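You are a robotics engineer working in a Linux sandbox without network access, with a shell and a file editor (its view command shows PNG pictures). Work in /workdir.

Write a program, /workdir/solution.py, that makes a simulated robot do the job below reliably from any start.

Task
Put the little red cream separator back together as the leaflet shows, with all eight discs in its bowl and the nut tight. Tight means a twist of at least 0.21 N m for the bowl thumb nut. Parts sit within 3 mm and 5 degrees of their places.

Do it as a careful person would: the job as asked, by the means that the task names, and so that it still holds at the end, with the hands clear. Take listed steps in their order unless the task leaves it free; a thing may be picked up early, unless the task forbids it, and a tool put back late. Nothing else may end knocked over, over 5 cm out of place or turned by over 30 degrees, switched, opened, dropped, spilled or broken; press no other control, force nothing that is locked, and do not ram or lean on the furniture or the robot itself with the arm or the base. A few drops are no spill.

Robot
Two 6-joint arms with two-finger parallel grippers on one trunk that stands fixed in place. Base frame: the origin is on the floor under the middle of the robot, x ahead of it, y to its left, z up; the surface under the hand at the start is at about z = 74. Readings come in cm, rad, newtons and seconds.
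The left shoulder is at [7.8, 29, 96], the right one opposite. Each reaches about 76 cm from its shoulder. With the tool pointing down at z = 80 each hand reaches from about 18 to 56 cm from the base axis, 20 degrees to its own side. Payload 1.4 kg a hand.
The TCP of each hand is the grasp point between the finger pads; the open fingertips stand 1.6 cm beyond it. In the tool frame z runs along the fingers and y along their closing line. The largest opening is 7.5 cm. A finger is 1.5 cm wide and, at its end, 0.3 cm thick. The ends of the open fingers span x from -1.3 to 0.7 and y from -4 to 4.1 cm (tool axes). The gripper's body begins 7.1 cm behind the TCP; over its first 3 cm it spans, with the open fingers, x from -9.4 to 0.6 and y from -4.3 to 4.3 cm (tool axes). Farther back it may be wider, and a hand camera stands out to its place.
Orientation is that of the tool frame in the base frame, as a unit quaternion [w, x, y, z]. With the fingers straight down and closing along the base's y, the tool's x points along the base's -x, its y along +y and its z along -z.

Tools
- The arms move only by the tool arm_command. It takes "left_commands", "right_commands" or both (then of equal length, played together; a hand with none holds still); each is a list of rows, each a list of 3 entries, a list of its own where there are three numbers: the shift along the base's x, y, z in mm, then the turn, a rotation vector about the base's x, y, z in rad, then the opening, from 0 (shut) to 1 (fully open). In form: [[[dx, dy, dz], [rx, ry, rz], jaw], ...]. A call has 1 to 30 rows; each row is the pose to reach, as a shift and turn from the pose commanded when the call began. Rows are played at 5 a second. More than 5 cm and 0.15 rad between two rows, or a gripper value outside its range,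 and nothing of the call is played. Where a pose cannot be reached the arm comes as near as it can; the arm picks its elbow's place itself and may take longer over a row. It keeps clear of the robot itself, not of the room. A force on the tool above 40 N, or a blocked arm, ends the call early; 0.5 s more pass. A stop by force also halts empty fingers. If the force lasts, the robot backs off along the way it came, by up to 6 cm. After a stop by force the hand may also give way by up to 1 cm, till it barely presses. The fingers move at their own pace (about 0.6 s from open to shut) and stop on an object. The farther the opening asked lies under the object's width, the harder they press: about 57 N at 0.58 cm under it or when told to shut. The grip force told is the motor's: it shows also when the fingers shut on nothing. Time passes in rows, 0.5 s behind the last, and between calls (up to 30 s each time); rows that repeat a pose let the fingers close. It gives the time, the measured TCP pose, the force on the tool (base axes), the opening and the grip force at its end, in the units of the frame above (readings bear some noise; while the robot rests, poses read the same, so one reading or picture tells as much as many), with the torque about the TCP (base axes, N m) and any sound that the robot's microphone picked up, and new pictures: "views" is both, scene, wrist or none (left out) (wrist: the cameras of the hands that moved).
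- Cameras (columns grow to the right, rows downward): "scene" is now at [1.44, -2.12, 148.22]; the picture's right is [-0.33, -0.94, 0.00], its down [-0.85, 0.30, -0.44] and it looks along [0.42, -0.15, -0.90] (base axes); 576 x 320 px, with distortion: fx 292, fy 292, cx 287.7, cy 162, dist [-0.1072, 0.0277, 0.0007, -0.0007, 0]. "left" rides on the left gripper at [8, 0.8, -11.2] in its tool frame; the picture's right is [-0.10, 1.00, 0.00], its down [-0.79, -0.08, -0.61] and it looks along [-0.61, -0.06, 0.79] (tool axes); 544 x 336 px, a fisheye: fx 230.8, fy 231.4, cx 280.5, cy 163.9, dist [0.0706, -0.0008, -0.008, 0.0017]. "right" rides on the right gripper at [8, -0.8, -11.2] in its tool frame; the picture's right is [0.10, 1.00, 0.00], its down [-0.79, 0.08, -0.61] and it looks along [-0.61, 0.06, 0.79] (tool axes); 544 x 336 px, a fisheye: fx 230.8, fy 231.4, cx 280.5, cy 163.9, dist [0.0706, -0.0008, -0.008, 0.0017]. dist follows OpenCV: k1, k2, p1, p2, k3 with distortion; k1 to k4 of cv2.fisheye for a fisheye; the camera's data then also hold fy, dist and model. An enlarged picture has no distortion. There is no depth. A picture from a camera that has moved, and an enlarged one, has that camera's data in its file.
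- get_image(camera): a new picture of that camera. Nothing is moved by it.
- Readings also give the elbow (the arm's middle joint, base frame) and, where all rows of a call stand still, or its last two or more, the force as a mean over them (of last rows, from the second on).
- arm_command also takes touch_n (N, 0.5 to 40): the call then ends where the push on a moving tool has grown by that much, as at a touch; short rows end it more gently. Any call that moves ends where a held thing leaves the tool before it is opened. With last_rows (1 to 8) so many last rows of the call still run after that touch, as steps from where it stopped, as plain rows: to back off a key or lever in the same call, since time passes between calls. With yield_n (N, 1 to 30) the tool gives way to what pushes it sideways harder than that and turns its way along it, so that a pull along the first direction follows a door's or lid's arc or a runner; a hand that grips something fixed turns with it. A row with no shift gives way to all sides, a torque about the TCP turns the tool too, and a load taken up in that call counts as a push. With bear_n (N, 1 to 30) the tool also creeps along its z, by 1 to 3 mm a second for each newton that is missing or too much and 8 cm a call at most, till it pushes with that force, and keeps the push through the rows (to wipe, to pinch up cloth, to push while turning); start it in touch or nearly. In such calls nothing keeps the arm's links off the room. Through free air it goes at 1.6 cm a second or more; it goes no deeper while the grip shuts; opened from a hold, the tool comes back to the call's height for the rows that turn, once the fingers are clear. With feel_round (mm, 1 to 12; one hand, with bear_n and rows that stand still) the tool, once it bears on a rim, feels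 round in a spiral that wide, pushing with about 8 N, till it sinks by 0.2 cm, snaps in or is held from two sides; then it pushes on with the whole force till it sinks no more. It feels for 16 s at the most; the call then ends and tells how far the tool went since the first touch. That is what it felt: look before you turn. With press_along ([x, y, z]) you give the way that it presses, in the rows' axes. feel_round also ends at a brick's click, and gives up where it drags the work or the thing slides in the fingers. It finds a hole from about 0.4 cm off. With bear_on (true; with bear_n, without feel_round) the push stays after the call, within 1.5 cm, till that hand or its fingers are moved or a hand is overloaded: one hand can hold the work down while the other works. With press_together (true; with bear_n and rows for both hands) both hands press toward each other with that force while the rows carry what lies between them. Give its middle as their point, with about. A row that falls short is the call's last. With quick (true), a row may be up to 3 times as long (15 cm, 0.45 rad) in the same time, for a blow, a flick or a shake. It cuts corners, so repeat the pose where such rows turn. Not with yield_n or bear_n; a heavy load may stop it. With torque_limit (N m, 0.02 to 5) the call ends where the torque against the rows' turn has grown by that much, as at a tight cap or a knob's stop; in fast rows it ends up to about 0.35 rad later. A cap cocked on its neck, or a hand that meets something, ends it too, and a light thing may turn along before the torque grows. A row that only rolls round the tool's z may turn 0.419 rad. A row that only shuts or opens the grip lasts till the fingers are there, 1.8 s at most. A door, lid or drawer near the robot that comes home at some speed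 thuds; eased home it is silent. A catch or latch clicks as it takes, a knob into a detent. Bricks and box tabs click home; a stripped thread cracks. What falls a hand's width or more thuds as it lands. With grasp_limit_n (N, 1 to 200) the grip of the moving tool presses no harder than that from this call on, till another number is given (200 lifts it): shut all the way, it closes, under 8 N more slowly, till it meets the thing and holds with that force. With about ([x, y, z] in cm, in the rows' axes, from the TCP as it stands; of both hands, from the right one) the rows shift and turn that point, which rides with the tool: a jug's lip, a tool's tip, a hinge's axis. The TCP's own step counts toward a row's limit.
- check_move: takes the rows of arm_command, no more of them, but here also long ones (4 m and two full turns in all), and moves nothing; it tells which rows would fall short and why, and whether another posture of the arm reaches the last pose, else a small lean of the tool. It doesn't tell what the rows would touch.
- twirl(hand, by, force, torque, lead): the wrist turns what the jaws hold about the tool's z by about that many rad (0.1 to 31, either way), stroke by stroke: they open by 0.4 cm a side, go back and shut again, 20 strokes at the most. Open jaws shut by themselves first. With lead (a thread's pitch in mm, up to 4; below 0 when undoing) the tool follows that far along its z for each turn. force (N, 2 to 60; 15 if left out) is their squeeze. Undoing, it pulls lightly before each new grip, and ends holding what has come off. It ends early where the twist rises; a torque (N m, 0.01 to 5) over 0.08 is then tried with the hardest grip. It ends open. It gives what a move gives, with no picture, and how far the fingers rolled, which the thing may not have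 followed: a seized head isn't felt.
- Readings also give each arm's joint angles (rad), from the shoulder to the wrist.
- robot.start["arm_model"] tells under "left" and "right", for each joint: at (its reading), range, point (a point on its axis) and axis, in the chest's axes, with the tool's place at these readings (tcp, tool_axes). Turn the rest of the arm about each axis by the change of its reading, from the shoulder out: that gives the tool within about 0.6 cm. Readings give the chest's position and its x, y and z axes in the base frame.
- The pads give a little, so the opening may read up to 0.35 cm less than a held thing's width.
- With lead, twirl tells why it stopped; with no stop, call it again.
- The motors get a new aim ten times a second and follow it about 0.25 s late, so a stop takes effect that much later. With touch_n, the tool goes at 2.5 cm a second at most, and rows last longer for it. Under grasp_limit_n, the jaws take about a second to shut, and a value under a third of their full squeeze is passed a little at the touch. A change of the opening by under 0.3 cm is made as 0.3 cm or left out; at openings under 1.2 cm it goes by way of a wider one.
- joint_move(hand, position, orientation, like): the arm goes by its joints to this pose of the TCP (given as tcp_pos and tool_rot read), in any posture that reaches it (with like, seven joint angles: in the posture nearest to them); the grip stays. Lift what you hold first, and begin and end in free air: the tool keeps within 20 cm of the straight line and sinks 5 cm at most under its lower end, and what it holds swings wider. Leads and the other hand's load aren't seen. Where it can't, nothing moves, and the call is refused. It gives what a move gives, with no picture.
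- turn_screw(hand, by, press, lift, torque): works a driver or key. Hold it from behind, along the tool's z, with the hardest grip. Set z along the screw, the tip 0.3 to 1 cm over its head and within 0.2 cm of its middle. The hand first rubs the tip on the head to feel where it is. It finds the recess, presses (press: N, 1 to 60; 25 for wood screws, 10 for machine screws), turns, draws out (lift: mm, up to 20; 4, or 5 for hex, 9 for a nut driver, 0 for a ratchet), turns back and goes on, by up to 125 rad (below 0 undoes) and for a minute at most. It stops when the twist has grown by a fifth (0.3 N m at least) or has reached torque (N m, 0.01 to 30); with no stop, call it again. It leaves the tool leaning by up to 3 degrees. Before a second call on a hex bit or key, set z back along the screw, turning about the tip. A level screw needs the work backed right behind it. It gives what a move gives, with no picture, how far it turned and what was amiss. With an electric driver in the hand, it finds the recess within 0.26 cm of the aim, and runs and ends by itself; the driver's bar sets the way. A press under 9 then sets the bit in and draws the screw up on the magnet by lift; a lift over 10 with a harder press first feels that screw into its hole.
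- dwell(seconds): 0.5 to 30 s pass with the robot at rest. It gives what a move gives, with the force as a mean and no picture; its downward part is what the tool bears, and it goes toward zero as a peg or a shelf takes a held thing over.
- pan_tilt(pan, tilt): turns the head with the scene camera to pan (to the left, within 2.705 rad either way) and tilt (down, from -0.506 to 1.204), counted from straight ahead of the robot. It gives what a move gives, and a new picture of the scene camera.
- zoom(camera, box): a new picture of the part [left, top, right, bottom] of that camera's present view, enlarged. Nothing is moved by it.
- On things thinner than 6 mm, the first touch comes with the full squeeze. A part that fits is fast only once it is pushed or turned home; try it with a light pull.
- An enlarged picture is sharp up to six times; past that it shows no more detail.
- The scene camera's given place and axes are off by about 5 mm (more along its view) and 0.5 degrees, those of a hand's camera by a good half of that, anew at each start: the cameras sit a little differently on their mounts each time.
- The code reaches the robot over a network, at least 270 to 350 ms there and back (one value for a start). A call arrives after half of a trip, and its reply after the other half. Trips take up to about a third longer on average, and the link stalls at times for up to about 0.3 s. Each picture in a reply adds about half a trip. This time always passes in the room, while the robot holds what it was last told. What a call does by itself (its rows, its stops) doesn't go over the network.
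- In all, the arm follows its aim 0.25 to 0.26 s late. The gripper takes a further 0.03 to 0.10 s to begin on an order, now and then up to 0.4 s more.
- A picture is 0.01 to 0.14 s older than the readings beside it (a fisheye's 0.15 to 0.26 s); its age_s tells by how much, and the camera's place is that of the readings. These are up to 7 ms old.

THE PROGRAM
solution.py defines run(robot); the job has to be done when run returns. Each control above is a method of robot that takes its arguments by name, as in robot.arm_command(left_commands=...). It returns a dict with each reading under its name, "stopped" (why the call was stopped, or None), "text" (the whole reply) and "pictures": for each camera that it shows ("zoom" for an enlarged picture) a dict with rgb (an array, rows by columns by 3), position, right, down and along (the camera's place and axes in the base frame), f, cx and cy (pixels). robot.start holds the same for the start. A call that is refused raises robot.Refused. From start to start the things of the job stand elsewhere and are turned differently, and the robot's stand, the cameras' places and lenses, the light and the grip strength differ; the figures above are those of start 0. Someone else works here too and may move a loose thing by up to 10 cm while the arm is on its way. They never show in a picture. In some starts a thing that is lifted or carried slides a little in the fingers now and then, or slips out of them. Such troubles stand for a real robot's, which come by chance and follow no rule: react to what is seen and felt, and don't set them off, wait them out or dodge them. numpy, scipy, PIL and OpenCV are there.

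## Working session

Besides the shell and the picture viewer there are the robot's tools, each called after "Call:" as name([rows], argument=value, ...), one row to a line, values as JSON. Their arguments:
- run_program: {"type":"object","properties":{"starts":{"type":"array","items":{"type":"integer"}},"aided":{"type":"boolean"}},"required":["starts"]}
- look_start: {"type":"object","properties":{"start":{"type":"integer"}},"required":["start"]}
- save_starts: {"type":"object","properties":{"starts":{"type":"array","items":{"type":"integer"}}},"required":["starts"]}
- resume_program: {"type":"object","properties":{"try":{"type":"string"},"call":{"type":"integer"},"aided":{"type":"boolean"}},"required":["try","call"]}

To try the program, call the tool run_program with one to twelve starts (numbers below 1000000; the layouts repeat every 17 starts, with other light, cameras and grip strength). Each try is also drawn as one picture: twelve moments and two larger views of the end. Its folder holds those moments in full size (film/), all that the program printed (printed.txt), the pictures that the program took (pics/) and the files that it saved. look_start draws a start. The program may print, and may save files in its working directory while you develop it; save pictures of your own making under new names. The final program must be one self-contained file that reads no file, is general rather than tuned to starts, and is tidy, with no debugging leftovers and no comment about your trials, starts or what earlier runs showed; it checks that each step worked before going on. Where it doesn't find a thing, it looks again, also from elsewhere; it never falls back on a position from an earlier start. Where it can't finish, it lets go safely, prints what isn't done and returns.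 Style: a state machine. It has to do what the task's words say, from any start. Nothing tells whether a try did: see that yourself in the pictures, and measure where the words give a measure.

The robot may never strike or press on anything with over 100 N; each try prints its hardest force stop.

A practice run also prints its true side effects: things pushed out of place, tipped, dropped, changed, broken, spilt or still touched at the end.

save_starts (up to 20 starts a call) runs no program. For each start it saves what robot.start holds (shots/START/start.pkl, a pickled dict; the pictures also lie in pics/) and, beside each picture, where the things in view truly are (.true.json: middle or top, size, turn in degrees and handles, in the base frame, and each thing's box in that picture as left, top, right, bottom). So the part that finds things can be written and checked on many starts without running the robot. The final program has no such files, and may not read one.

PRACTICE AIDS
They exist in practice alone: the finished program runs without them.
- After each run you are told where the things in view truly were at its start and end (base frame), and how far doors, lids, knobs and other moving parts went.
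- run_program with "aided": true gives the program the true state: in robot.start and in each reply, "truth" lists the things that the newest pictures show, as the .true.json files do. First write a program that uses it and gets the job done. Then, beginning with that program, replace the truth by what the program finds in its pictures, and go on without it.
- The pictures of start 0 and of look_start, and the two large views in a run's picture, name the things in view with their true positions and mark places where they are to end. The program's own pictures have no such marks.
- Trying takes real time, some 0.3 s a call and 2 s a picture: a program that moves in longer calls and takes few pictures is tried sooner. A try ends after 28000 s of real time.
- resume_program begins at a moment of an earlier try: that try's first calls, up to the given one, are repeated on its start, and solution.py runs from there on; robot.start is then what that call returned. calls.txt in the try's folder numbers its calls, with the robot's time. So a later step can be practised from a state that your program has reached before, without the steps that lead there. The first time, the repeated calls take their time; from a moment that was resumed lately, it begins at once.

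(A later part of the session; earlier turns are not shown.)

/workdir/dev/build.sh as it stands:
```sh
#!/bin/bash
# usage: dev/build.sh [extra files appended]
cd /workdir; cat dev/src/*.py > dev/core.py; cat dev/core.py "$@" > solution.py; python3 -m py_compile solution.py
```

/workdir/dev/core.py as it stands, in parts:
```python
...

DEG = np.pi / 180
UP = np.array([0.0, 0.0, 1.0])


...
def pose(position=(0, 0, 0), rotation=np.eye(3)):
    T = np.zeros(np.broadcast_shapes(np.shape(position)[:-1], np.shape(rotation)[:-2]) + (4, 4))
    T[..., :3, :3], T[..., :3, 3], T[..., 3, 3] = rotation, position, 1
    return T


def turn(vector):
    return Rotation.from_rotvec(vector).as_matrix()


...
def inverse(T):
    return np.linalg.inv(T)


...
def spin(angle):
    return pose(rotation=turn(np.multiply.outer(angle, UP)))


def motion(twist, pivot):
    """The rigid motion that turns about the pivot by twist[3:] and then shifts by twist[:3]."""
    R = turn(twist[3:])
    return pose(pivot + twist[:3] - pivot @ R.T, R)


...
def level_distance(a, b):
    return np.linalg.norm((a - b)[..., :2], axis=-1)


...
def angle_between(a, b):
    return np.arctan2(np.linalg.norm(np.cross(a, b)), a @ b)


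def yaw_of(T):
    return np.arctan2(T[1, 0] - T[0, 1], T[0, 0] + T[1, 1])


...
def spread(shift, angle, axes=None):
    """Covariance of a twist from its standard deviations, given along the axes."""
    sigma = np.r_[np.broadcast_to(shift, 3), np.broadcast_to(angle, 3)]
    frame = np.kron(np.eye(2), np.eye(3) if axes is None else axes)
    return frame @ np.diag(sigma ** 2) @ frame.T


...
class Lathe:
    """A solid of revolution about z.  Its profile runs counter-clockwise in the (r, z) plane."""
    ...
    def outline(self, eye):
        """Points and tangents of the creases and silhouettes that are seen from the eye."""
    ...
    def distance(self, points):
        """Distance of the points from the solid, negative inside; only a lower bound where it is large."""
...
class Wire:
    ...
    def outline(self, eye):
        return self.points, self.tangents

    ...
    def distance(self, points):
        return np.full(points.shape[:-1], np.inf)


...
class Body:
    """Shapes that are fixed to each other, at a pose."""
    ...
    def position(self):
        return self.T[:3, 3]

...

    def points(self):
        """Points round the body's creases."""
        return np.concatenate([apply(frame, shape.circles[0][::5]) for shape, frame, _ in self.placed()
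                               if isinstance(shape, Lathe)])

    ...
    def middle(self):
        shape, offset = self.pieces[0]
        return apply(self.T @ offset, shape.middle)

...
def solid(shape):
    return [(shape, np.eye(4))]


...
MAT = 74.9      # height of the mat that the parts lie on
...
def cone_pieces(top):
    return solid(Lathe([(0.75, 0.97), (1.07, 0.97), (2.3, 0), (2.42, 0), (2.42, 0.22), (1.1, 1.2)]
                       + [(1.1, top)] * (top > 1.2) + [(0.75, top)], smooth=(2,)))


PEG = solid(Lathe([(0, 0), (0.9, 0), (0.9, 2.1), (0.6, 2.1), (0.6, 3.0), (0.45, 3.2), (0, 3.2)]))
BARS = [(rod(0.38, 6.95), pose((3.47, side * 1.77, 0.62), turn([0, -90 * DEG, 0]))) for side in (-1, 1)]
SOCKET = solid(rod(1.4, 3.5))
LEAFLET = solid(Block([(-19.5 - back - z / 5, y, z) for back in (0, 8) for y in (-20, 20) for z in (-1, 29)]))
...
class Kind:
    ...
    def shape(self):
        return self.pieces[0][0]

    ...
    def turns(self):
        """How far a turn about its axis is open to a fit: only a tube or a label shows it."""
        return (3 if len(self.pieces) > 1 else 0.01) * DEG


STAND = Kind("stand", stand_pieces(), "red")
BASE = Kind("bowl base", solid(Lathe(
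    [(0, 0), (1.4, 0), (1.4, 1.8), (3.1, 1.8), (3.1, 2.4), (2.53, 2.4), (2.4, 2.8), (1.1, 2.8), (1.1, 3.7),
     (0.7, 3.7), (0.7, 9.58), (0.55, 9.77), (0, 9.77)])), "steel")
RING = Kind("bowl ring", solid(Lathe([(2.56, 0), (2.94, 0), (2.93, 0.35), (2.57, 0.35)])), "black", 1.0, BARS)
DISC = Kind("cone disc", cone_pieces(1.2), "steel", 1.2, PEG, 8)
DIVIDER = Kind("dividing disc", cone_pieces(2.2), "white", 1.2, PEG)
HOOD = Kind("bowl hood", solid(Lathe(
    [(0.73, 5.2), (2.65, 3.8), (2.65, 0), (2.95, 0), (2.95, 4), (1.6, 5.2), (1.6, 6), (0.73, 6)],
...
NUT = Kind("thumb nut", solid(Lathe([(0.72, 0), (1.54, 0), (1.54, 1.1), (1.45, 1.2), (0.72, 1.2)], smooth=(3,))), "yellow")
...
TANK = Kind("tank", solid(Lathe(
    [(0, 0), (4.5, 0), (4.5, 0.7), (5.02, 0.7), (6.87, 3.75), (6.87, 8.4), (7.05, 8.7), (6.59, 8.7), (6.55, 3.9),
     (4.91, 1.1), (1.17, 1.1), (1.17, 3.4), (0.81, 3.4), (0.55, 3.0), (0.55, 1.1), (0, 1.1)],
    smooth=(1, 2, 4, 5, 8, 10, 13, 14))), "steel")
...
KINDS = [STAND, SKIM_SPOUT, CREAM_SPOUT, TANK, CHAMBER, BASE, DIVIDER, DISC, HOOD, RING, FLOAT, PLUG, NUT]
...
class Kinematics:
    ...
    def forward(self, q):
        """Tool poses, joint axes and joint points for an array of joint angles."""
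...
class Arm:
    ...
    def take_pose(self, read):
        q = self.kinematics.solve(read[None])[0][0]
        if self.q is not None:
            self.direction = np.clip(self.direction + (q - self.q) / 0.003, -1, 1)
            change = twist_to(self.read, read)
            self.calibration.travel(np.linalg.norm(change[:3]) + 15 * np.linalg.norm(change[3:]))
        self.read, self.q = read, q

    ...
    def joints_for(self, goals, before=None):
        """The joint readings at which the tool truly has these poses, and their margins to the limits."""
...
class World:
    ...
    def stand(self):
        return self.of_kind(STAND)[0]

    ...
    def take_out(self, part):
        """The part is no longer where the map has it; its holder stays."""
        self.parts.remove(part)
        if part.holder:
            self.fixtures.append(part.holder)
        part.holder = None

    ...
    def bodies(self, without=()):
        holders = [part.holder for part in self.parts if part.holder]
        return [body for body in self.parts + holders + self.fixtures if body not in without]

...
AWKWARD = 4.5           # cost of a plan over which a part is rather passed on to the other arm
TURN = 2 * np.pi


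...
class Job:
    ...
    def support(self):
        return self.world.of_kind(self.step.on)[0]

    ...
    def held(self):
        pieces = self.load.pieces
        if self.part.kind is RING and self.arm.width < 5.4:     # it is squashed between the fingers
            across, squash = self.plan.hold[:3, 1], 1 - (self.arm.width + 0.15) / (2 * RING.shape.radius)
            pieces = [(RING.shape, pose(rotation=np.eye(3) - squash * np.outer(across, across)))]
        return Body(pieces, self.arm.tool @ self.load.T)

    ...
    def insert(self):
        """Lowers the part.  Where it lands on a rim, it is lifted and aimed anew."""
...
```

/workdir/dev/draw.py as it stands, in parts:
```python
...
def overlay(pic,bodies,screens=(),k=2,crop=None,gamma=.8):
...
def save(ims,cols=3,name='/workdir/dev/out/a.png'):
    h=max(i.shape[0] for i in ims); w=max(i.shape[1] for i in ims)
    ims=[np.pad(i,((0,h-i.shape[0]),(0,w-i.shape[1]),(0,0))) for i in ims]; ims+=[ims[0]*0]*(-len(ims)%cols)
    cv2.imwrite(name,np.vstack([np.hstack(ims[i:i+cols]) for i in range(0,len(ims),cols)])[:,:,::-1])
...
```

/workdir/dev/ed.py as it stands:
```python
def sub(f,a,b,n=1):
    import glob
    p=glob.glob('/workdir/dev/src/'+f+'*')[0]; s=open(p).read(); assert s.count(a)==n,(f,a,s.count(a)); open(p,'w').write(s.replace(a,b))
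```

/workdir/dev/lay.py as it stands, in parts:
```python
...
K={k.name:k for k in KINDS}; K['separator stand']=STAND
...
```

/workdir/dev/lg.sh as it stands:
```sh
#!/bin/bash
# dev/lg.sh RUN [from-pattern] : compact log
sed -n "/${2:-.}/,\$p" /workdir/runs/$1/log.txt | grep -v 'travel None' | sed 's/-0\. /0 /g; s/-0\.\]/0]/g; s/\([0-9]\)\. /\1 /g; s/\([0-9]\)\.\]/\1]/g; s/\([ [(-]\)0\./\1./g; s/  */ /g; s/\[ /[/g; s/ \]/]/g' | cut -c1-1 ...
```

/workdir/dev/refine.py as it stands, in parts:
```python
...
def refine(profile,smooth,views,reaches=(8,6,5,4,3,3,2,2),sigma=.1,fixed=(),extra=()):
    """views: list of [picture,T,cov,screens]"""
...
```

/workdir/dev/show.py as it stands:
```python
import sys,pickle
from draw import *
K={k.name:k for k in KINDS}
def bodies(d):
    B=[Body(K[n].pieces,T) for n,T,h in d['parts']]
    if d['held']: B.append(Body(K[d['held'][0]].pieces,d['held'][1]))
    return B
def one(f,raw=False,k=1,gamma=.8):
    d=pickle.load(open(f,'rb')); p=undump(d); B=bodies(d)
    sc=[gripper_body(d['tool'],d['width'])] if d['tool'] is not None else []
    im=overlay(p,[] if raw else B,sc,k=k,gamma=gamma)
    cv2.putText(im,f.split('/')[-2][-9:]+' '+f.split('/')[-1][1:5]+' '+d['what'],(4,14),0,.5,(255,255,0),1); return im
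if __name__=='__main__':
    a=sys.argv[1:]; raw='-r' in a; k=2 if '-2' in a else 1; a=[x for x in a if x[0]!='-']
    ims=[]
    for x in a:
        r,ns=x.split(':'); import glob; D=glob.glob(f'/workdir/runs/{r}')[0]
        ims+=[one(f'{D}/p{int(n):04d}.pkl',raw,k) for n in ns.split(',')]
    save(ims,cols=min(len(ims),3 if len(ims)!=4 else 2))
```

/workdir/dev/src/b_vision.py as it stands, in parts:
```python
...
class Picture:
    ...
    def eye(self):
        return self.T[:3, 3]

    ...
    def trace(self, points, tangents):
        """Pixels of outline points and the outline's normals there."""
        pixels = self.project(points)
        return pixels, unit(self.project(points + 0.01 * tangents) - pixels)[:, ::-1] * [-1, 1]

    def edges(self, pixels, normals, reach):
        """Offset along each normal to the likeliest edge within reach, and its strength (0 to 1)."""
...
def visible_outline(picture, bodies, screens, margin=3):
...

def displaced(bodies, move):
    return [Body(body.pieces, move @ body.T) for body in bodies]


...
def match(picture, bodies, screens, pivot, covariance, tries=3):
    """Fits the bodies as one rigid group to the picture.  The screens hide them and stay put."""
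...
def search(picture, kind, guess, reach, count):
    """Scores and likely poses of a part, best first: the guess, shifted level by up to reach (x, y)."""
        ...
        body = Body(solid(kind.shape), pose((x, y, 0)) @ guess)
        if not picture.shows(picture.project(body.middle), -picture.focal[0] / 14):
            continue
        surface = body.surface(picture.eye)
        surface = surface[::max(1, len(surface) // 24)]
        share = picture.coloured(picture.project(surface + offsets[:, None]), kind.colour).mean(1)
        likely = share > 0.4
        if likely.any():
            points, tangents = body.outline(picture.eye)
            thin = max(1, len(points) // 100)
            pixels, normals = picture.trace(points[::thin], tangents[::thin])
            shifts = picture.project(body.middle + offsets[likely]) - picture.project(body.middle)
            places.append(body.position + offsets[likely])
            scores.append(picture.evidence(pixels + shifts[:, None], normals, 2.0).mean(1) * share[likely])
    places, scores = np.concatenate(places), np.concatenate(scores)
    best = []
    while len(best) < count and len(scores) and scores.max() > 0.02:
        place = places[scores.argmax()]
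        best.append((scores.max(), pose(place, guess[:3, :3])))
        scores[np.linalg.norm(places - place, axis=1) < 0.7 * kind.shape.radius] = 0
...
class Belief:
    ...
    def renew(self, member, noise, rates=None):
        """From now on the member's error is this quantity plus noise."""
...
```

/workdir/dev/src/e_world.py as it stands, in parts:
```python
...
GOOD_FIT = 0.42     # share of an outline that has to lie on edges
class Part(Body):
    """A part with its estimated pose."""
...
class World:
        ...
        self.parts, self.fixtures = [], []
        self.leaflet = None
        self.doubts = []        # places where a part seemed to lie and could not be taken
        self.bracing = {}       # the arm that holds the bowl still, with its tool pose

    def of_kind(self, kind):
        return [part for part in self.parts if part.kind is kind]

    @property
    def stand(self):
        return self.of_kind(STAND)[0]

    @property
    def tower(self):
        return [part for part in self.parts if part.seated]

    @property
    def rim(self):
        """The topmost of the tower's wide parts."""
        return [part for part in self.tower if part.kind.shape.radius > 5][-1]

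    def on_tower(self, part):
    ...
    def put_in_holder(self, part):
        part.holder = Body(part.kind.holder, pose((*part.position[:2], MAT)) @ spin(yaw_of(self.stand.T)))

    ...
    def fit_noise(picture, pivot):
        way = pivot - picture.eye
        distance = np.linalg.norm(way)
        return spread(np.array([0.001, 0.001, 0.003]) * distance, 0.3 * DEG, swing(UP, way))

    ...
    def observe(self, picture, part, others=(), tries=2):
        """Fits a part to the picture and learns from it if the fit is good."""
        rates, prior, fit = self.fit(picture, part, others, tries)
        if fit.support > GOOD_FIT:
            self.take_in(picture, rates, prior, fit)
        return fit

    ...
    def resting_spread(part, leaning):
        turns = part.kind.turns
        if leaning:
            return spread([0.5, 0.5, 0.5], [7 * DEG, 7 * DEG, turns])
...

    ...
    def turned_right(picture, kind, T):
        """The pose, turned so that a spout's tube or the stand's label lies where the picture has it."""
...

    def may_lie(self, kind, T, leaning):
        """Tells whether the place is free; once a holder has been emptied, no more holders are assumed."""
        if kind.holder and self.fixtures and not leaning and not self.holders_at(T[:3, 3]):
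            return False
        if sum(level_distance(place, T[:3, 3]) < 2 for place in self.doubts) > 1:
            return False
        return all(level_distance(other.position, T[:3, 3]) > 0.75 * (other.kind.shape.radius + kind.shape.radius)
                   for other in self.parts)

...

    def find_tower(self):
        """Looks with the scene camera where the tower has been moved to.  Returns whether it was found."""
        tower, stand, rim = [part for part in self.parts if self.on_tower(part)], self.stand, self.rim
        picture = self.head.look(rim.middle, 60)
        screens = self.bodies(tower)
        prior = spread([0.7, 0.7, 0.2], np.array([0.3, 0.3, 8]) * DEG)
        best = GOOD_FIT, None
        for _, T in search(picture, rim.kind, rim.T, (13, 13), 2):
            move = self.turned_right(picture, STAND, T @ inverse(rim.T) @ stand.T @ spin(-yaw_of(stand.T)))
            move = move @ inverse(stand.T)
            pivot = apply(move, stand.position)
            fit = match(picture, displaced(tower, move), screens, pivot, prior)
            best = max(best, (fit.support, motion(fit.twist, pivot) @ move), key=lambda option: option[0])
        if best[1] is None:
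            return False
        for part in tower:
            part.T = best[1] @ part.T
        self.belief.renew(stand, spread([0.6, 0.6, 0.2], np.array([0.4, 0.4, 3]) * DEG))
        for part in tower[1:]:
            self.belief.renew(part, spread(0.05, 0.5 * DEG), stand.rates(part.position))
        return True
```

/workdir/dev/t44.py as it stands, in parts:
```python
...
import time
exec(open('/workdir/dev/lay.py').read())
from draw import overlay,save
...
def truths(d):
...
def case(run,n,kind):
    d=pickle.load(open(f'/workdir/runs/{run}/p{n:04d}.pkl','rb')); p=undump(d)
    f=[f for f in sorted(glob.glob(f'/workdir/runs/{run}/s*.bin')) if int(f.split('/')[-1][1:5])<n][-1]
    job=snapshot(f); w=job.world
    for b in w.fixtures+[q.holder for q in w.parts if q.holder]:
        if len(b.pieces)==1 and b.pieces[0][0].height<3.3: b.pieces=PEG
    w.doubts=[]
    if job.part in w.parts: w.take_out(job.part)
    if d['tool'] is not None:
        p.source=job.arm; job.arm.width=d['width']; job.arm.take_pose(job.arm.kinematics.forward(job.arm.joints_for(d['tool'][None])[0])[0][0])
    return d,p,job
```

```bash
cd /workdir/dev; cat > /tmp/e2.py <<'EOF'
import sys; sys.path.insert(0,'/workdir/dev')
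from ed import sub
s=open('/workdir/dev/src/e_world.py').read()
a=s.index('    def may_lie('); b=s.index('    def find_tower(')
new='''    def may_lie(self, part, leaning):
        """Tells whether the place is free; once a holder has been emptied, no more holders are assumed."""
        kind = part.kind
        if kind.holder and self.fixtures and not leaning and not self.holders_at(part.position):
            return False
        if sum(level_distance(place, part.middle) < 2 for place in self.doubts) > 1:
            return False
        if leaning and any(holder.distance(part.points()).min() < -0.6 for holder in self.fixtures):
            return False
        nearest = 0.55 if leaning else 0.75
        return all(level_distance(other.middle, part.middle) > nearest * (other.kind.shape.radius + kind.shape.radius)
                   for other in self.parts)

    def holders_at(self, position):
        return [holder for holder in self.fixtures if level_distance(holder.position, position) < 1.5]

    def sightings(self, picture, kind, centre, reach, leaning):
        """Parts of a kind that the picture seems to show round the centre, each with its support."""
        level = centre * [1, 1, 0] + UP * MAT
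        if leaning:
            close = picture.source is not self.head and max(reach) < 5
            guesses = [pose(level + UP * height) @ T for T in kind.attitudes() for height in (0, 1.2)[:1 + close]]
        else:
            guesses = [pose(level + UP * kind.rest)]
        likely = [option for guess in guesses for option in search(picture, kind, guess, reach, kind.count + 1)]
        parts = (Part(kind, T) for _, T in sorted(likely, key=lambda option: -option[0]))
        found = []
        for part in itertools.islice((part for part in parts if self.may_lie(part, leaning)), 24):
            part.T = self.turned_right(picture, kind, part.T)
            if kind.holder and not leaning:
                self.put_in_holder(part)
            screens = [body for body in self.screens(picture, [part]) + [part.holder, self.leaflet]
                       if body and (leaning or getattr(body, "kind", None) is not kind)]
            prior = self.resting_spread(part, leaning) + self.fit_noise(picture, part.middle)
            fit = match(picture, [part], screens, part.middle, prior, tries=int(leaning))
            shown = fit.count / len(part.outline(picture.eye)[0])
            if fit.support > GOOD_FIT and shown > 0.45:
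                part.T = motion(fit.twist, part.middle) @ part.T
                found.append((fit.support - 0.1 * (1 - shown), part, picture, leaning))
        return found

    def missing(self):
        return [kind for kind in KINDS if len(self.of_kind(kind)) < kind.count]

    def admit(self, sightings):
        """Takes the best sightings of missing parts whose places are free into the map."""
        for _, part, picture, leaning in sorted(sightings, key=lambda sighting: -sighting[0]):
            if part.kind in self.missing() and self.may_lie(part, leaning):
                picture.T = picture.source.camera
                if part.holder:
                    self.fixtures = [body for body in self.fixtures if body not in self.holders_at(part.position)]
                if not leaning:
                    part.T = pose((*part.position[:2], MAT + part.kind.rest)) @ spin(yaw_of(part.T))
                self.parts.append(part)
                self.belief.renew(part, self.resting_spread(part, leaning))
                self.observe(picture, part, tries=1)

    def find_in(self, pictures, centre, reach):
        """Looks for all missing parts: first upright, then leaning."""
        for leaning in (False, True):
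            self.admit([sighting for kind in self.missing() for picture in pictures
                        for sighting in self.sightings(picture, kind, centre, reach, leaning)])
        return not self.missing()

'''
open('/workdir/dev/src/e_world.py','w').write(s[:a]+new+s[b:])
sub('c','''        return (3 if len(self.pieces) > 1 else 0.01) * DEG
''','''        return (3 if len(self.pieces) > 1 else 0.01) * DEG

    def attitudes(self):
        """Poses in which it may lean or lie, with its middle over the origin and its lowest point at height 0."""
        step = np.clip(0.9 / np.hypot(self.shape.radius, self.shape.height / 2), 13 * DEG, 20 * DEG)
        most = 26 * DEG if self.shape.radius > 4 else np.pi
        for lean in np.linspace(0, most, round(most / step) + 1):
            body = Body(solid(self.shape), pose(rotation=turn([0, lean, 0])))
            lying = pose(-np.r_[body.middle[:2], body.bottom]) @ body.T
            yield from spin(np.linspace(0, TURN, max(1, round(TURN * np.sin(lean) / step)), endpoint=False)) @ lying
''')
sub('a','''    def points(self):
        """Points round''','''    @property
    def bottom(self):
        return self.points()[:, 2].min()

    def points(self):
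        """Points round''')
sub('a','''DEG = np.pi / 180
''','''DEG = np.pi / 180
TURN = 2 * np.pi
''')
sub('g','''TURN = 2 * np.pi
''','')
EOF
python3 /tmp/e2.py; ./build.sh
cat >> t44.py <<'EOF'
CASES=[('029_start37',128,DISC),('029_start37',147,DISC),('029_start37',150,DISC),('029_start37',153,DISC),('029_start37',221,DISC),('029_start48',286,DISC),('029_start48',289,DISC),('029_start42',186,DISC),('029_start36',209,DIVIDER),('029_start35',529,TANK),('029_start35',533,TANK),('027_start21',287,NUT),('027_start31',354,NUT)]
def trial(c):
    run,n,kind=c; d,p,job=case(*c); w=job.world; t=time.process_time()
    hand=d['tool'] is not None
    if not hand: p.source=w.head
    centre=job.part.middle if not job.load else job.held.middle
    S=[s for l in(False,True) for s in w.sightings(p,kind,centre,(3,3) if hand else (14,14),l)]
    S.sort(key=lambda s:-s[0]); tr=[x for x in truths(d) if kind.name.split()[-1] in x.get('name','') and x.get('tilt',0)>5]
    txt=f"{run[-2:]}:{n} {time.process_time()-t:.1f}s true {[(x['centre'],x['tilt']) for x in tr]}\n   "
    seen=[]
    for s in S:
        if all(np.linalg.norm(s[1].middle-o[1].middle)>1 or angle_between(s[1].axis,o[1].axis)>.2 for o in seen): seen.append(s)
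    txt+=' | '.join(f"{s[0]:.2f} {s[1].middle.round(1)} t{angle_between(s[1].axis,UP)/DEG:.0f}{'' if s[3] else 'U'}" for s in seen[:4])
    return txt,overlay(p,[S[0][1]] if S else [],w.screens(p,[S[0][1]]) if S else [],k=1 if hand else 3,crop=(S[0][1].middle if S else centre*[1,1,0]+UP*MAT,300))
if __name__=='__main__':
    import multiprocessing as mp
    R=mp.Pool(2).map(trial,[(r,n,k.name) for r,n,k in CASES]) if 0 else [trial(c) for c in CASES]
    for t,_ in R: print(t)
    save([i for _,i in R],cols=5)
EOF
OMP_NUM_THREADS=1 python3 t44.py
```

```text
Traceback (most recent call last):
  File "/workdir/dev/t44.py", line 38, in <module>
    R=mp.Pool(2).map(trial,[(r,n,k.name) for r,n,k in CASES]) if 0 else [trial(c) for c in CASES]
                                                                         ~~~~~^^^
  File "/workdir/dev/t44.py", line 28, in trial
    S=[s for l in(False,True) for s in w.sightings(p,kind,centre,(3,3) if hand else (14,14),l)]
                                       ~~~~~~~~~~~^^^^^^^^^^^^^^^^^^^^^^^^^^^^^^^^^^^^^^^^^^^^
  File "<string>", line 1379, in sightings
AttributeError: 'World' object has no attribute 'leaflet'
```

View /workdir/dev/out/a.png

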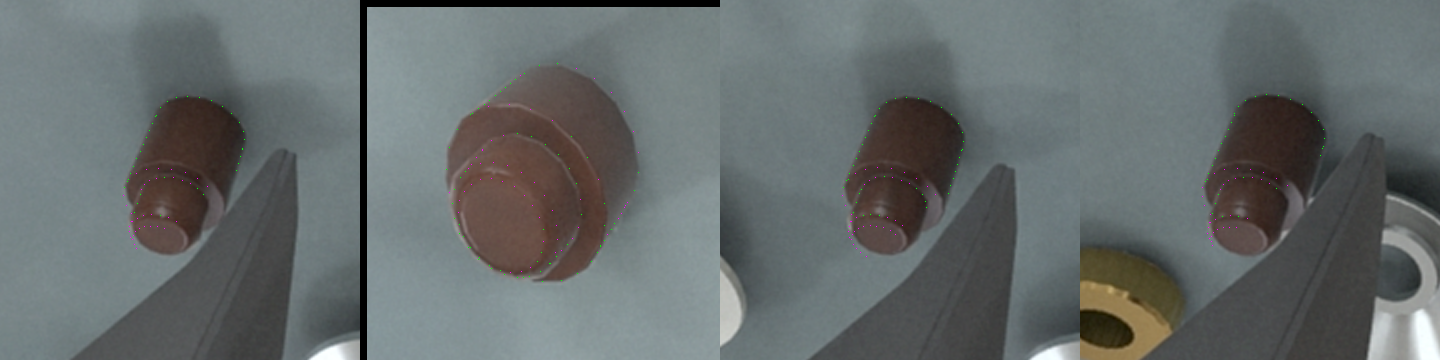

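```bash
cd /workdir/dev; sed -i 's/^    w.doubts=\[\]/    w.doubts=[]; w.leaflet=Body(LEAFLET,w.stand.T)/' t44.py; OMP_NUM_THREADS=1 python3 t44.py
```

```text
37:128 16.2s true [([33.0, 15.8, 75.7], 162)]
   0.80 [32.9 15.9 76. ] t162 | 0.69 [33.  15.9 75.8] t33 | 0.68 [32.8 16.  76. ] t150 | 0.64 [32.6 15.9 76.4] t22
37:147 0.1s true [([33.0, 15.8, 75.7], 162)]
   
37:150 12.8s true [([33.0, 15.8, 75.7], 162)]
   0.81 [32.9 16.  75.9] t163 | 0.72 [33.  15.9 75.8] t33 | 0.67 [32.7 16.  76.1] t151 | 0.67 [32.4 15.7 77.2] t42
37:153 21.0s true [([33.0, 15.8, 75.7], 162)]
   
37:221 0.1s true [([32.9, 15.9, 75.5], 180)]
   
48:286 15.6s true [([44.9, 22.9, 77.2], 55)]
   0.43 [47.8 25.8 76.3] t154
48:289 12.7s true [([44.9, 22.9, 77.2], 55)]
   
42:186 13.0s true [([25.3, 21.8, 77.2], 56)]
   0.64 [25.9 22.6 77. ] t56 | 0.52 [26.2 22.9 76.1] t126 | 0.49 [26.1 22.5 76.8] t47 | 0.46 [25.6 23.3 76.7] t123
36:209 15.9s true [([50.4, 4.9, 76.4], 122)]
   0.72 [49.5  5.8 76.5] t122
35:529 0.0s true []
   
35:533 1.3s true []
   
21:287 7.1s true []
   
31:354 8.1s true []
   0.52 [ 54.2 -29.5  76.5] t56 | 0.49 [ 47.  -27.   76.4] t56 | 0.48 [ 46.1 -28.   76.5] t55
```

```bash
cd /workdir/dev; python3 - <<'EOF'
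s=open('t44.py').read()
a=s.index("    w.doubts=[]"); b=s.index("CASES=")
s=s[:a]+'''    w.doubts=[]; w.leaflet=Body(LEAFLET,w.stand.T)
    holders=w.fixtures+[q.holder for q in w.parts if q.holder]; w.fixtures=holders; w.parts=[]
    for nme,T,h in d['parts']:
        q=Part(K[nme],T); w.parts.append(q)
        if h and w.holders_at(q.position): q.holder=w.holders_at(q.position)[0]; w.fixtures.remove(q.holder)
    tr=[x for x in truths(d) if kind.name.split()[-1] in x.get('name','') and x.get('tilt',0)>5]
    centre=np.array(tr[0]['centre'])+[.7,-.5,0] if tr else w.of_kind(kind)[0].middle if w.of_kind(kind) else job.held.middle if job.load else job.part.middle
    for q in w.of_kind(kind):
        if level_distance(q.middle,centre)<2.5 or kind.count==1: w.take_out(q)
    if d['tool'] is not None:
        job.arm=min(w.arms,key=lambda a:np.linalg.norm(inverse(d['tool'])@p.T-a.mount))
        p.source=job.arm; job.arm.width=d['width']; job.arm.take_pose(job.arm.kinematics.forward(job.arm.joints_for(d['tool'][None])[0])[0][0])
    job.centre=centre
    return d,p,job
'''+s[b:]
s=s.replace("centre=job.part.middle if not job.load else job.held.middle","centre=job.centre").replace("run,n,kind=c; d,p,job=case(*c)","run,n,kind=c; kind=K[kind]; d,p,job=case(run,n,kind)").replace("R=mp.Pool(2).map(trial,[(r,n,k.name) for r,n,k in CASES]) if 0 else [trial(c) for c in CASES]","R=mp.Pool(2).map(trial,[(r,n,k.name) for i,(r,n,k) in enumerate(CASES) if len(sys.argv)<2 or str(i) in sys.argv],1)")
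open('t44.py','w').write(s)
EOF
OMP_NUM_THREADS=1 python3 t44.py 1 3 4 5 6 8 9 10 11 12
```

```text
37:147 28.2s true [([33.0, 15.8, 75.7], 162)]
   0.62 [33.  15.9 75.8] t161
37:153 22.2s true [([33.0, 15.8, 75.7], 162)]
   0.54 [33.  15.9 75.8] t159
37:221 21.9s true [([32.9, 15.9, 75.5], 180)]
   0.58 [32.9 16.2 75.3] t176 | 0.42 [32.8 16.2 76.2] t3
48:286 17.3s true [([44.9, 22.9, 77.2], 55)]
   0.60 [45.2 23.3 77.1] t53 | 0.45 [42.8 25.9 76.3] t153
48:289 15.3s true [([44.9, 22.9, 77.2], 55)]
   
36:209 14.1s true [([50.4, 4.9, 76.4], 122)]
   0.72 [49.5  5.8 76.4] t122
35:529 18.1s true []
   0.74 [ 55.4 -46.9  79.4] t11
35:533 15.0s true []
   0.73 [ 55.5 -46.7  79.4] t11
21:287 6.4s true []
   
31:354 9.0s true []
   0.52 [ 54.2 -29.5  76.5] t56 | 0.49 [ 47.  -27.   76.4] t56 | 0.48 [ 46.1 -28.   76.5] t55
```

View /workdir/dev/out/a.png

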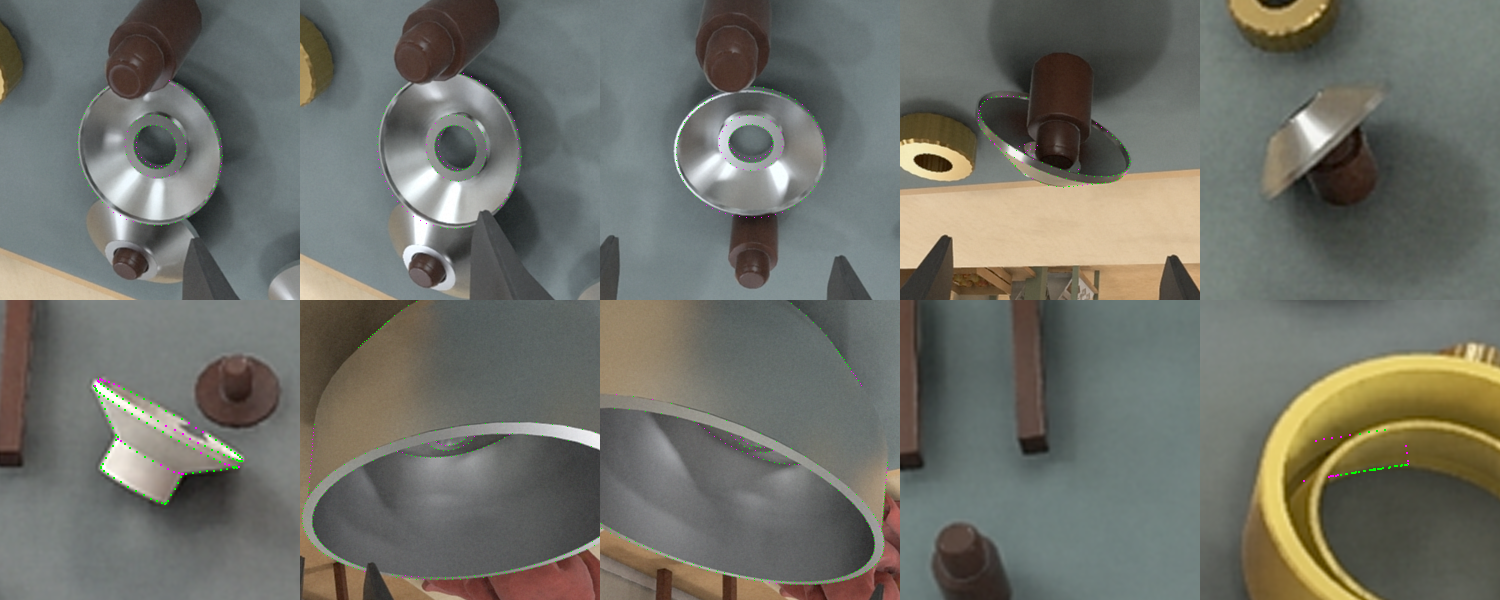

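```bash
cd /workdir/dev; cat > /tmp/e3.py <<'EOF'
import sys; sys.path.insert(0,'/workdir/dev')
from ed import sub
sub('c','''PEG = solid(Lathe([(0, 0), (0.9, 0), (0.9, 2.1), (0.6, 2.1), (0.6, 3.0), (0.45, 3.2), (0, 3.2)]))
''','''PEG = solid(Lathe([(0, 0), (0.9, 0), (0.9, 2.1), (0.6, 2.1), (0.6, 3.0), (0.45, 3.2), (0, 3.2)]))
WIDE_PEG = solid(Lathe([(0, 0), (1.5, 0), (1.5, 1.2), (0.62, 1.2), (0.62, 2.7), (0.3, 3.0), (0, 3.0)]))
''')
sub('c','"white", 1.2, PEG)','"white", 1.2, WIDE_PEG)')
sub('e','''            close = picture.source is not self.head and max(reach) < 5
            guesses = [pose(level + UP * height) @ T for T in kind.attitudes() for height in (0, 1.2)[:1 + close]]
''','''            heights = (0, 1.2) if kind.holder else (0,)     # it may have caught on its holder
            guesses = [pose(level + UP * height) @ T for T in kind.attitudes() for height in heights]
''')
sub('e','''        nearest = 0.55 if leaning else 0.75
        return all(level_distance(other.middle, part.middle) > nearest * (other.kind.shape.radius + kind.shape.radius)
                   for other in self.parts)
''','''        shares = (1.0, 0.3) if leaning else (0.75, 0.75)
        return all(level_distance(other.middle, part.middle) > np.dot(shares, (other.kind.shape.radius, kind.shape.radius))
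                   for other in self.parts)
''')
EOF
python3 /tmp/e3.py; ./build.sh
cat > t45.py <<'EOF'
exec(open('/workdir/dev/t44.py').read().split("CASES=")[0])
import refine as RF
V=[]
for n,c,ax in((147,(33,15.9,75.8),161),(153,(33,15.9,75.8),159),(221,(32.9,16.2,75.3),176)):
    d,p,job=case('029_start37',n,DISC); w=job.world
    class K2(Kind):
        def attitudes(s): return [T for T in Kind.attitudes(s) if T[2,2]<-.9]
    k=K2('cone disc',DISC.pieces,'steel')
    S=max(w.sightings(p,k,np.array(c),(1.2,1.2),True),key=lambda s:s[0]); V.append([p,S[1].T,spread(.1,[.02,.02,.02]),w.screens(p,[S[1]])])
P,Ts=RF.refine(DISC.shape.start,(2,),V,reaches=(5,4,3,3,2,2),fixed=[(4,0),(4,1),(3,0),(3,1)])
EOF
OMP_NUM_THREADS=1 python3 t45.py & 
cat > t46.py <<'EOF'
exec(open('/workdir/dev/t44.py').read().split("CASES=")[0])
ims=[]
for run,ns in (('027_start21',range(287,296)),('027_start31',range(354,363))):
  for n in ns:
    d,p,job=case(run,n,NUT); w=job.world; p.source=w.head
    c=p.eye+p.T[:3,2]*(MAT-p.eye[2])/p.T[2,2]
    S=[s for l in(False,True) for s in w.sightings(p,NUT,c,(20,30),l)]; S.sort(key=lambda s:-s[0])
    print(run[-2:],n,' | '.join(f"{s[0]:.2f} {s[1].middle.round(1)} t{angle_between(s[1].axis,UP)/DEG:.0f}" for s in S[:3]),flush=True)
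    if S: ims.append(overlay(p,[S[0][1]],[],k=4,crop=(S[0][1].middle,240)))
save(ims,cols=6)
EOF
OMP_NUM_THREADS=1 python3 t46.py; wait
```

```text
(0.75,0.89|0.9/72) (1.09,0.89|0.6/78) (2.30,-0.00|0.0/0) (2.42,0.00|0.7/151) (2.42,0.22|0.7/59) (1.10,1.20|0.0/0) (0.74,1.26|0.6/35)
  support [0.71 0.72 0.73]
21 287 
21 288 
21 289 
21 290 0.85 [ 46.5 -32.7  76.3] t124 | 0.69 [ 45.6 -34.7  76.5] t59 | 0.59 [ 46.2 -34.9  76.4] t124
21 291 0.85 [ 46.5 -32.7  76.3] t124 | 0.67 [ 45.6 -34.7  76.5] t59 | 0.64 [ 45.7 -33.2  76.5] t59
21 292 0.84 [ 46.5 -32.8  76.4] t124 | 0.69 [ 45.7 -32.8  76.4] t59 | 0.65 [ 45.7 -34.8  76.4] t60
21 293 0.79 [ 46.4 -32.8  76.3] t124 | 0.76 [ 45.7 -34.6  76.4] t60 | 0.74 [ 45.7 -34.2  76.4] t59
21 294 
21 295 
31 354 0.71 [ 51.1 -37.8  76.3] t54
31 355 0.72 [31.4 -0.8 76.8] t112 | 0.68 [31.4 11.6 76.8] t112 | 0.51 [31.7  1.2 76.4] t67
31 356 0.63 [62.5 13.2 76.1] t130 | 0.62 [62.5 11.6 76.1] t130
31 357 0.83 [ 51.1 -38.1  76.3] t127 | 0.66 [ 50.2 -38.1  76.4] t56 | 0.42 [ 49.1 -37.2  76.1] t128
31 358 
31 359 0.84 [ 51.1 -38.1  76.3] t127 | 0.72 [ 51.2 -37.9  76.2] t52 | 0.65 [ 50.2 -38.1  76.4] t57
31 360 0.62 [ 50.2 -38.1  76.4] t57 | 0.52 [ 50.2 -37.9  76.5] t127
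31 361 
31 362 
```

View /workdir/dev/out/a.png

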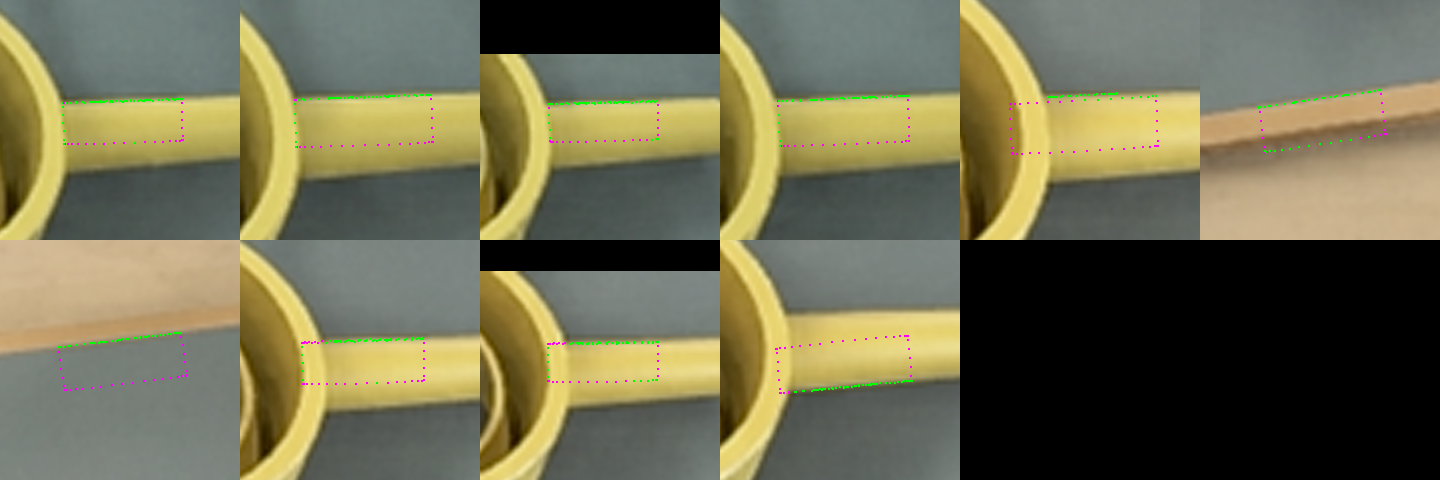

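```bash
cd /workdir/dev; ls ../runs/027_start21 ../runs/028_start34 | tr '\n' ' ' | cut -c1-100; ls ../runs/028_start34; ./lg.sh 027_start21 'look_closely' | head -12; ./lg.sh 027_start31 'look_closely' | head; python3 show.py -r 027_start21:287,288,289,293 027_start31:354,357
```

```text
../runs/027_start21: calls.txt film film.png log.txt p0007.pkl p0014.pkl p0021.pkl p0023.pkl p0029.p
calls.txt
film
film.png
log.txt
pics
printed.txt
rec.pkl
s0008_0-choose.bin
solution.py
-> look_closely
 [297 757s] closely thumb nut base[46 -10 86.2] t0 y-116.0 hood[46.1 -10 87.2] t2 y-94.0
 [299 763s] closely thumb nut base[46 -10 86.2] t0 y-116.0 hood[46.1 -10 87.2] t2 y-94.0
 [302 774s] closely thumb nut base[46 -10 86.2] t0 y-116.0 hood[46.1 -10 87.2] t2 y-94.0
 [304 780s] closely thumb nut base[46 -10 86.2] t0 y-116.0 hood[46.1 -10 87.2] t2 y-94.0
FAILURE the thumb nut is not found
END separator stand [46.0, -10.0, 79.4] t0 y-90.0; bowl base [46.0, -10.0, 86.2] t0 y-116.0; bowl ring [46.0, -9.9, 83.9] t0 y-55.0; bowl hood [46.1, -10.0, 87.2] t2 y-94.0; skim milk spout 
END separator stand [46.0, -10.0, 79.4] t0 y-90.0; bowl base [46.0, -10.0, 86.2] t0 y-116.0; bowl ring [46.0, -9.9, 83.9] t0 y-55.0; bowl hood [46.1, -10.0, 87.2] t2 y-94.0; skim milk spout 
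END separator stand [46.0, -10.0, 79.4] t0 y-90.0; bowl base [46.0, -10.0, 86.2] t0 y-116.0; bowl ring [46.0, -9.9, 83.9] t0 y-55.0; bowl hood [46.1, -10.0, 87.2] t2 y-94.0; skim milk spout 
FAILURE the thumb nut is not found
-> look_closely
 [364 894s] closely thumb nut base[51.1 -15 86.2] t0 y77.0 hood[51 -15 87.1] t0 y55.0
 [366 899s] closely thumb nut base[51.1 -15 86.2] t0 y77.0 hood[51 -15 87.1] t0 y55.0
 [369 910s] closely thumb nut base[51.1 -15 86.2] t0 y77.0 hood[51 -15 87.1] t0 y55.0
 [371 916s] closely thumb nut base[51.1 -15 86.2] t0 y77.0 hood[51 -15 87.1] t0 y55.0
FAILURE the thumb nut is not found
END separator stand [51.0, -15.0, 79.4] t0 y-90.0; bowl base [51.1, -15.0, 86.2] t0 y77.0; bowl ring [51.1, -14.9, 83.9] t0 y-65.0; bowl hood [51.0, -15.0, 87.1] t0 y55.0; skim milk spout [3
END separator stand [51.0, -15.0, 79.4] t0 y-90.0; bowl base [51.1, -15.0, 86.2] t0 y77.0; bowl ring [51.1, -14.9, 83.9] t0 y-65.0; bowl hood [51.0, -15.0, 87.1] t0 y55.0; skim milk spout [3
END separator stand [51.0, -15.0, 79.4] t0 y-90.0; bowl base [51.1, -15.0, 86.2] t0 y77.0; bowl ring [51.1, -14.9, 83.9] t0 y-65.0; bowl hood [51.0, -15.0, 87.1] t0 y55.0; skim milk spout [3
FAILURE the thumb nut is not found
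```

View /workdir/dev/out/a.png

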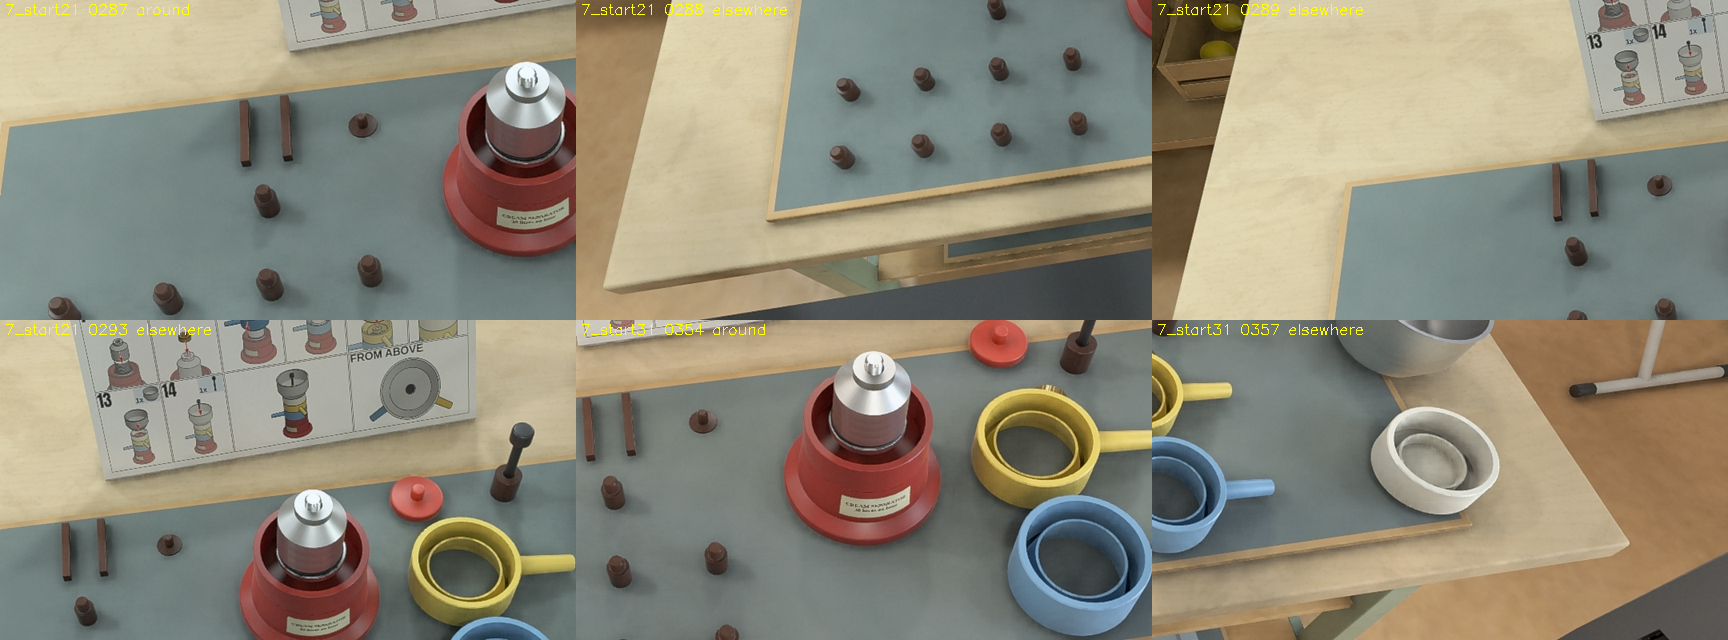

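```bash
cd /workdir/dev; cat > /tmp/e4.py <<'EOF'
import sys; sys.path.insert(0,'/workdir/dev')
from ed import sub
sub('c','''WIDE_PEG = solid(Lathe([(0, 0), (1.5, 0), (1.5, 1.2), (0.62, 1.2), (0.62, 2.7), (0.3, 3.0), (0, 3.0)]))
''','')
sub('c','"white", 1.2, WIDE_PEG)','"white", 1.2, PEG)')
sub('c','(0.75, 0.97), (1.07, 0.97)','(0.75, 0.88), (1.09, 0.88)')
sub('b','''def displaced(bodies, move):''','''def evenly(picture, points, tangents, count):
    """Pixels and normals of about so many outline points; where they crowd in the picture, they count once."""
    pixels, normals = picture.trace(points, tangents)
    cell = max(np.ptp(pixels, axis=0).max() / 30, 2.5)
    single = np.sort(np.unique((pixels // cell) @ [1, 4096], return_index=True)[1])
    single = single[::max(1, len(single) // count)]
    return pixels[single], normals[single]


def coverage(picture, body, screens):
    """The share of the body's outline in the picture that lies on edges."""
    offset, strength = picture.edges(*evenly(picture, *visible_outline(picture, [body], screens), 400), 2)
    return float(np.mean(strength * np.exp(-0.5 * (offset / 0.9) ** 2)))


def displaced(bodies, move):''')
sub('b','''            points, tangents = body.outline(picture.eye)
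            thin = max(1, len(points) // 100)
            pixels, normals = picture.trace(points[::thin], tangents[::thin])
''','''            pixels, normals = evenly(picture, *body.outline(picture.eye), 70)
''')
sub('e','''                found.append((fit.support - 0.1 * (1 - shown), part, picture, leaning))
''','''                support = coverage(picture, part, screens) if leaning else fit.support
                if support > GOOD_FIT:
                    found.append((support - 0.1 * (1 - shown), part, picture, leaning))
''')
sub('e','''        if leaning and any(holder.distance(part.points()).min() < -0.6 for holder in self.fixtures):
            return False
        shares''','''        shares''')
sub('e','''        return all(level_distance(other.middle, part.middle) > np.dot(shares, (other.kind.shape.radius, kind.shape.radius))
                   for other in self.parts)
''','''        if any(level_distance(other.middle, part.middle) < np.dot(shares, (other.kind.shape.radius, kind.shape.radius))
               for other in self.parts):
            return False
        return not leaning or all(body.distance(part.points()).min() > -0.6 for body in self.bodies())
''')
EOF
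python3 /tmp/e4.py; ./build.sh
cat > t46.py <<'EOF'
exec(open('/workdir/dev/t44.py').read().split("CASES=")[0])
def one(a):
    run,n=a; d,p,job=case(run,n,NUT); w=job.world; hand=d['tool'] is not None
    if not hand: p.source=w.head
    c=d['tool'][:3,3]*[1,1,0]+[8,0,MAT] if hand else p.eye+p.T[:3,2]*(MAT-p.eye[2])/p.T[2,2]; t=time.process_time()
    S=[s for l in(False,True) for s in w.sightings(p,NUT,c,(24,28) if hand else (20,30),l)]; S.sort(key=lambda s:-s[0])
    print(run[-2:],n,'%.0fs'%(time.process_time()-t),' | '.join(f"{s[0]:.2f} {s[1].middle.round(1)} t{angle_between(s[1].axis,UP)/DEG:.0f}" for s in S[:3]),flush=True)
    return overlay(p,[S[0][1]] if S else [],[],k=1) if hand else None
import multiprocessing as mp
R=mp.Pool(2).map(one,[('027_start21',n) for n in(290,293,297,299,302,304)]+[('027_start31',n) for n in(354,355,356,357,364,366,369,371)],1)
save([r for r in R if r is not None],cols=4)
EOF
OMP_NUM_THREADS=1 python3 t46.py
```

```text
21 290 5s 0.70 [ 46.5 -32.7  76.3] t124 | 0.52 [ 46.2 -34.9  76.4] t124 | 0.49 [ 45.6 -34.8  76.4] t59
21 293 14s 0.65 [ 46.4 -32.8  76.3] t124 | 0.57 [ 45.7 -34.6  76.4] t60 | 0.54 [ 45.7 -34.6  76.3] t59
21 297 19s 
21 299 21s 
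21 302 21s 0.70 [ 45.3 -19.2  76.4] t117 | 0.61 [ 45.1 -19.2  76.5] t64
21 304 25s 0.72 [ 46.4 -32.6  76.6] t62 | 0.71 [ 46.3 -31.5  76.6] t117 | 0.68 [ 49.8 -19.1  76.4] t45
31 354 14s 
31 355 5s 0.57 [31.4 -0.8 76.8] t112 | 0.57 [31.7  1.2 76.4] t67 | 0.54 [31.4  3.6 76.8] t112
31 356 8s 
31 357 4s 0.70 [ 51.1 -38.1  76.3] t127
31 364 18s 
31 366 19s 0.56 [71.  48.8 76.4] t40 | 0.55 [70.9 48.9 76.4] t140 | 0.42 [75.4 46.6 76.2] t119
31 369 18s 
31 371 21s 0.48 [ 50.6 -40.5  76.5] t62 | 0.46 [ 50.1 -40.2  76.3] t64 | 0.42 [ 53.4 -35.7  76.5] t95
```

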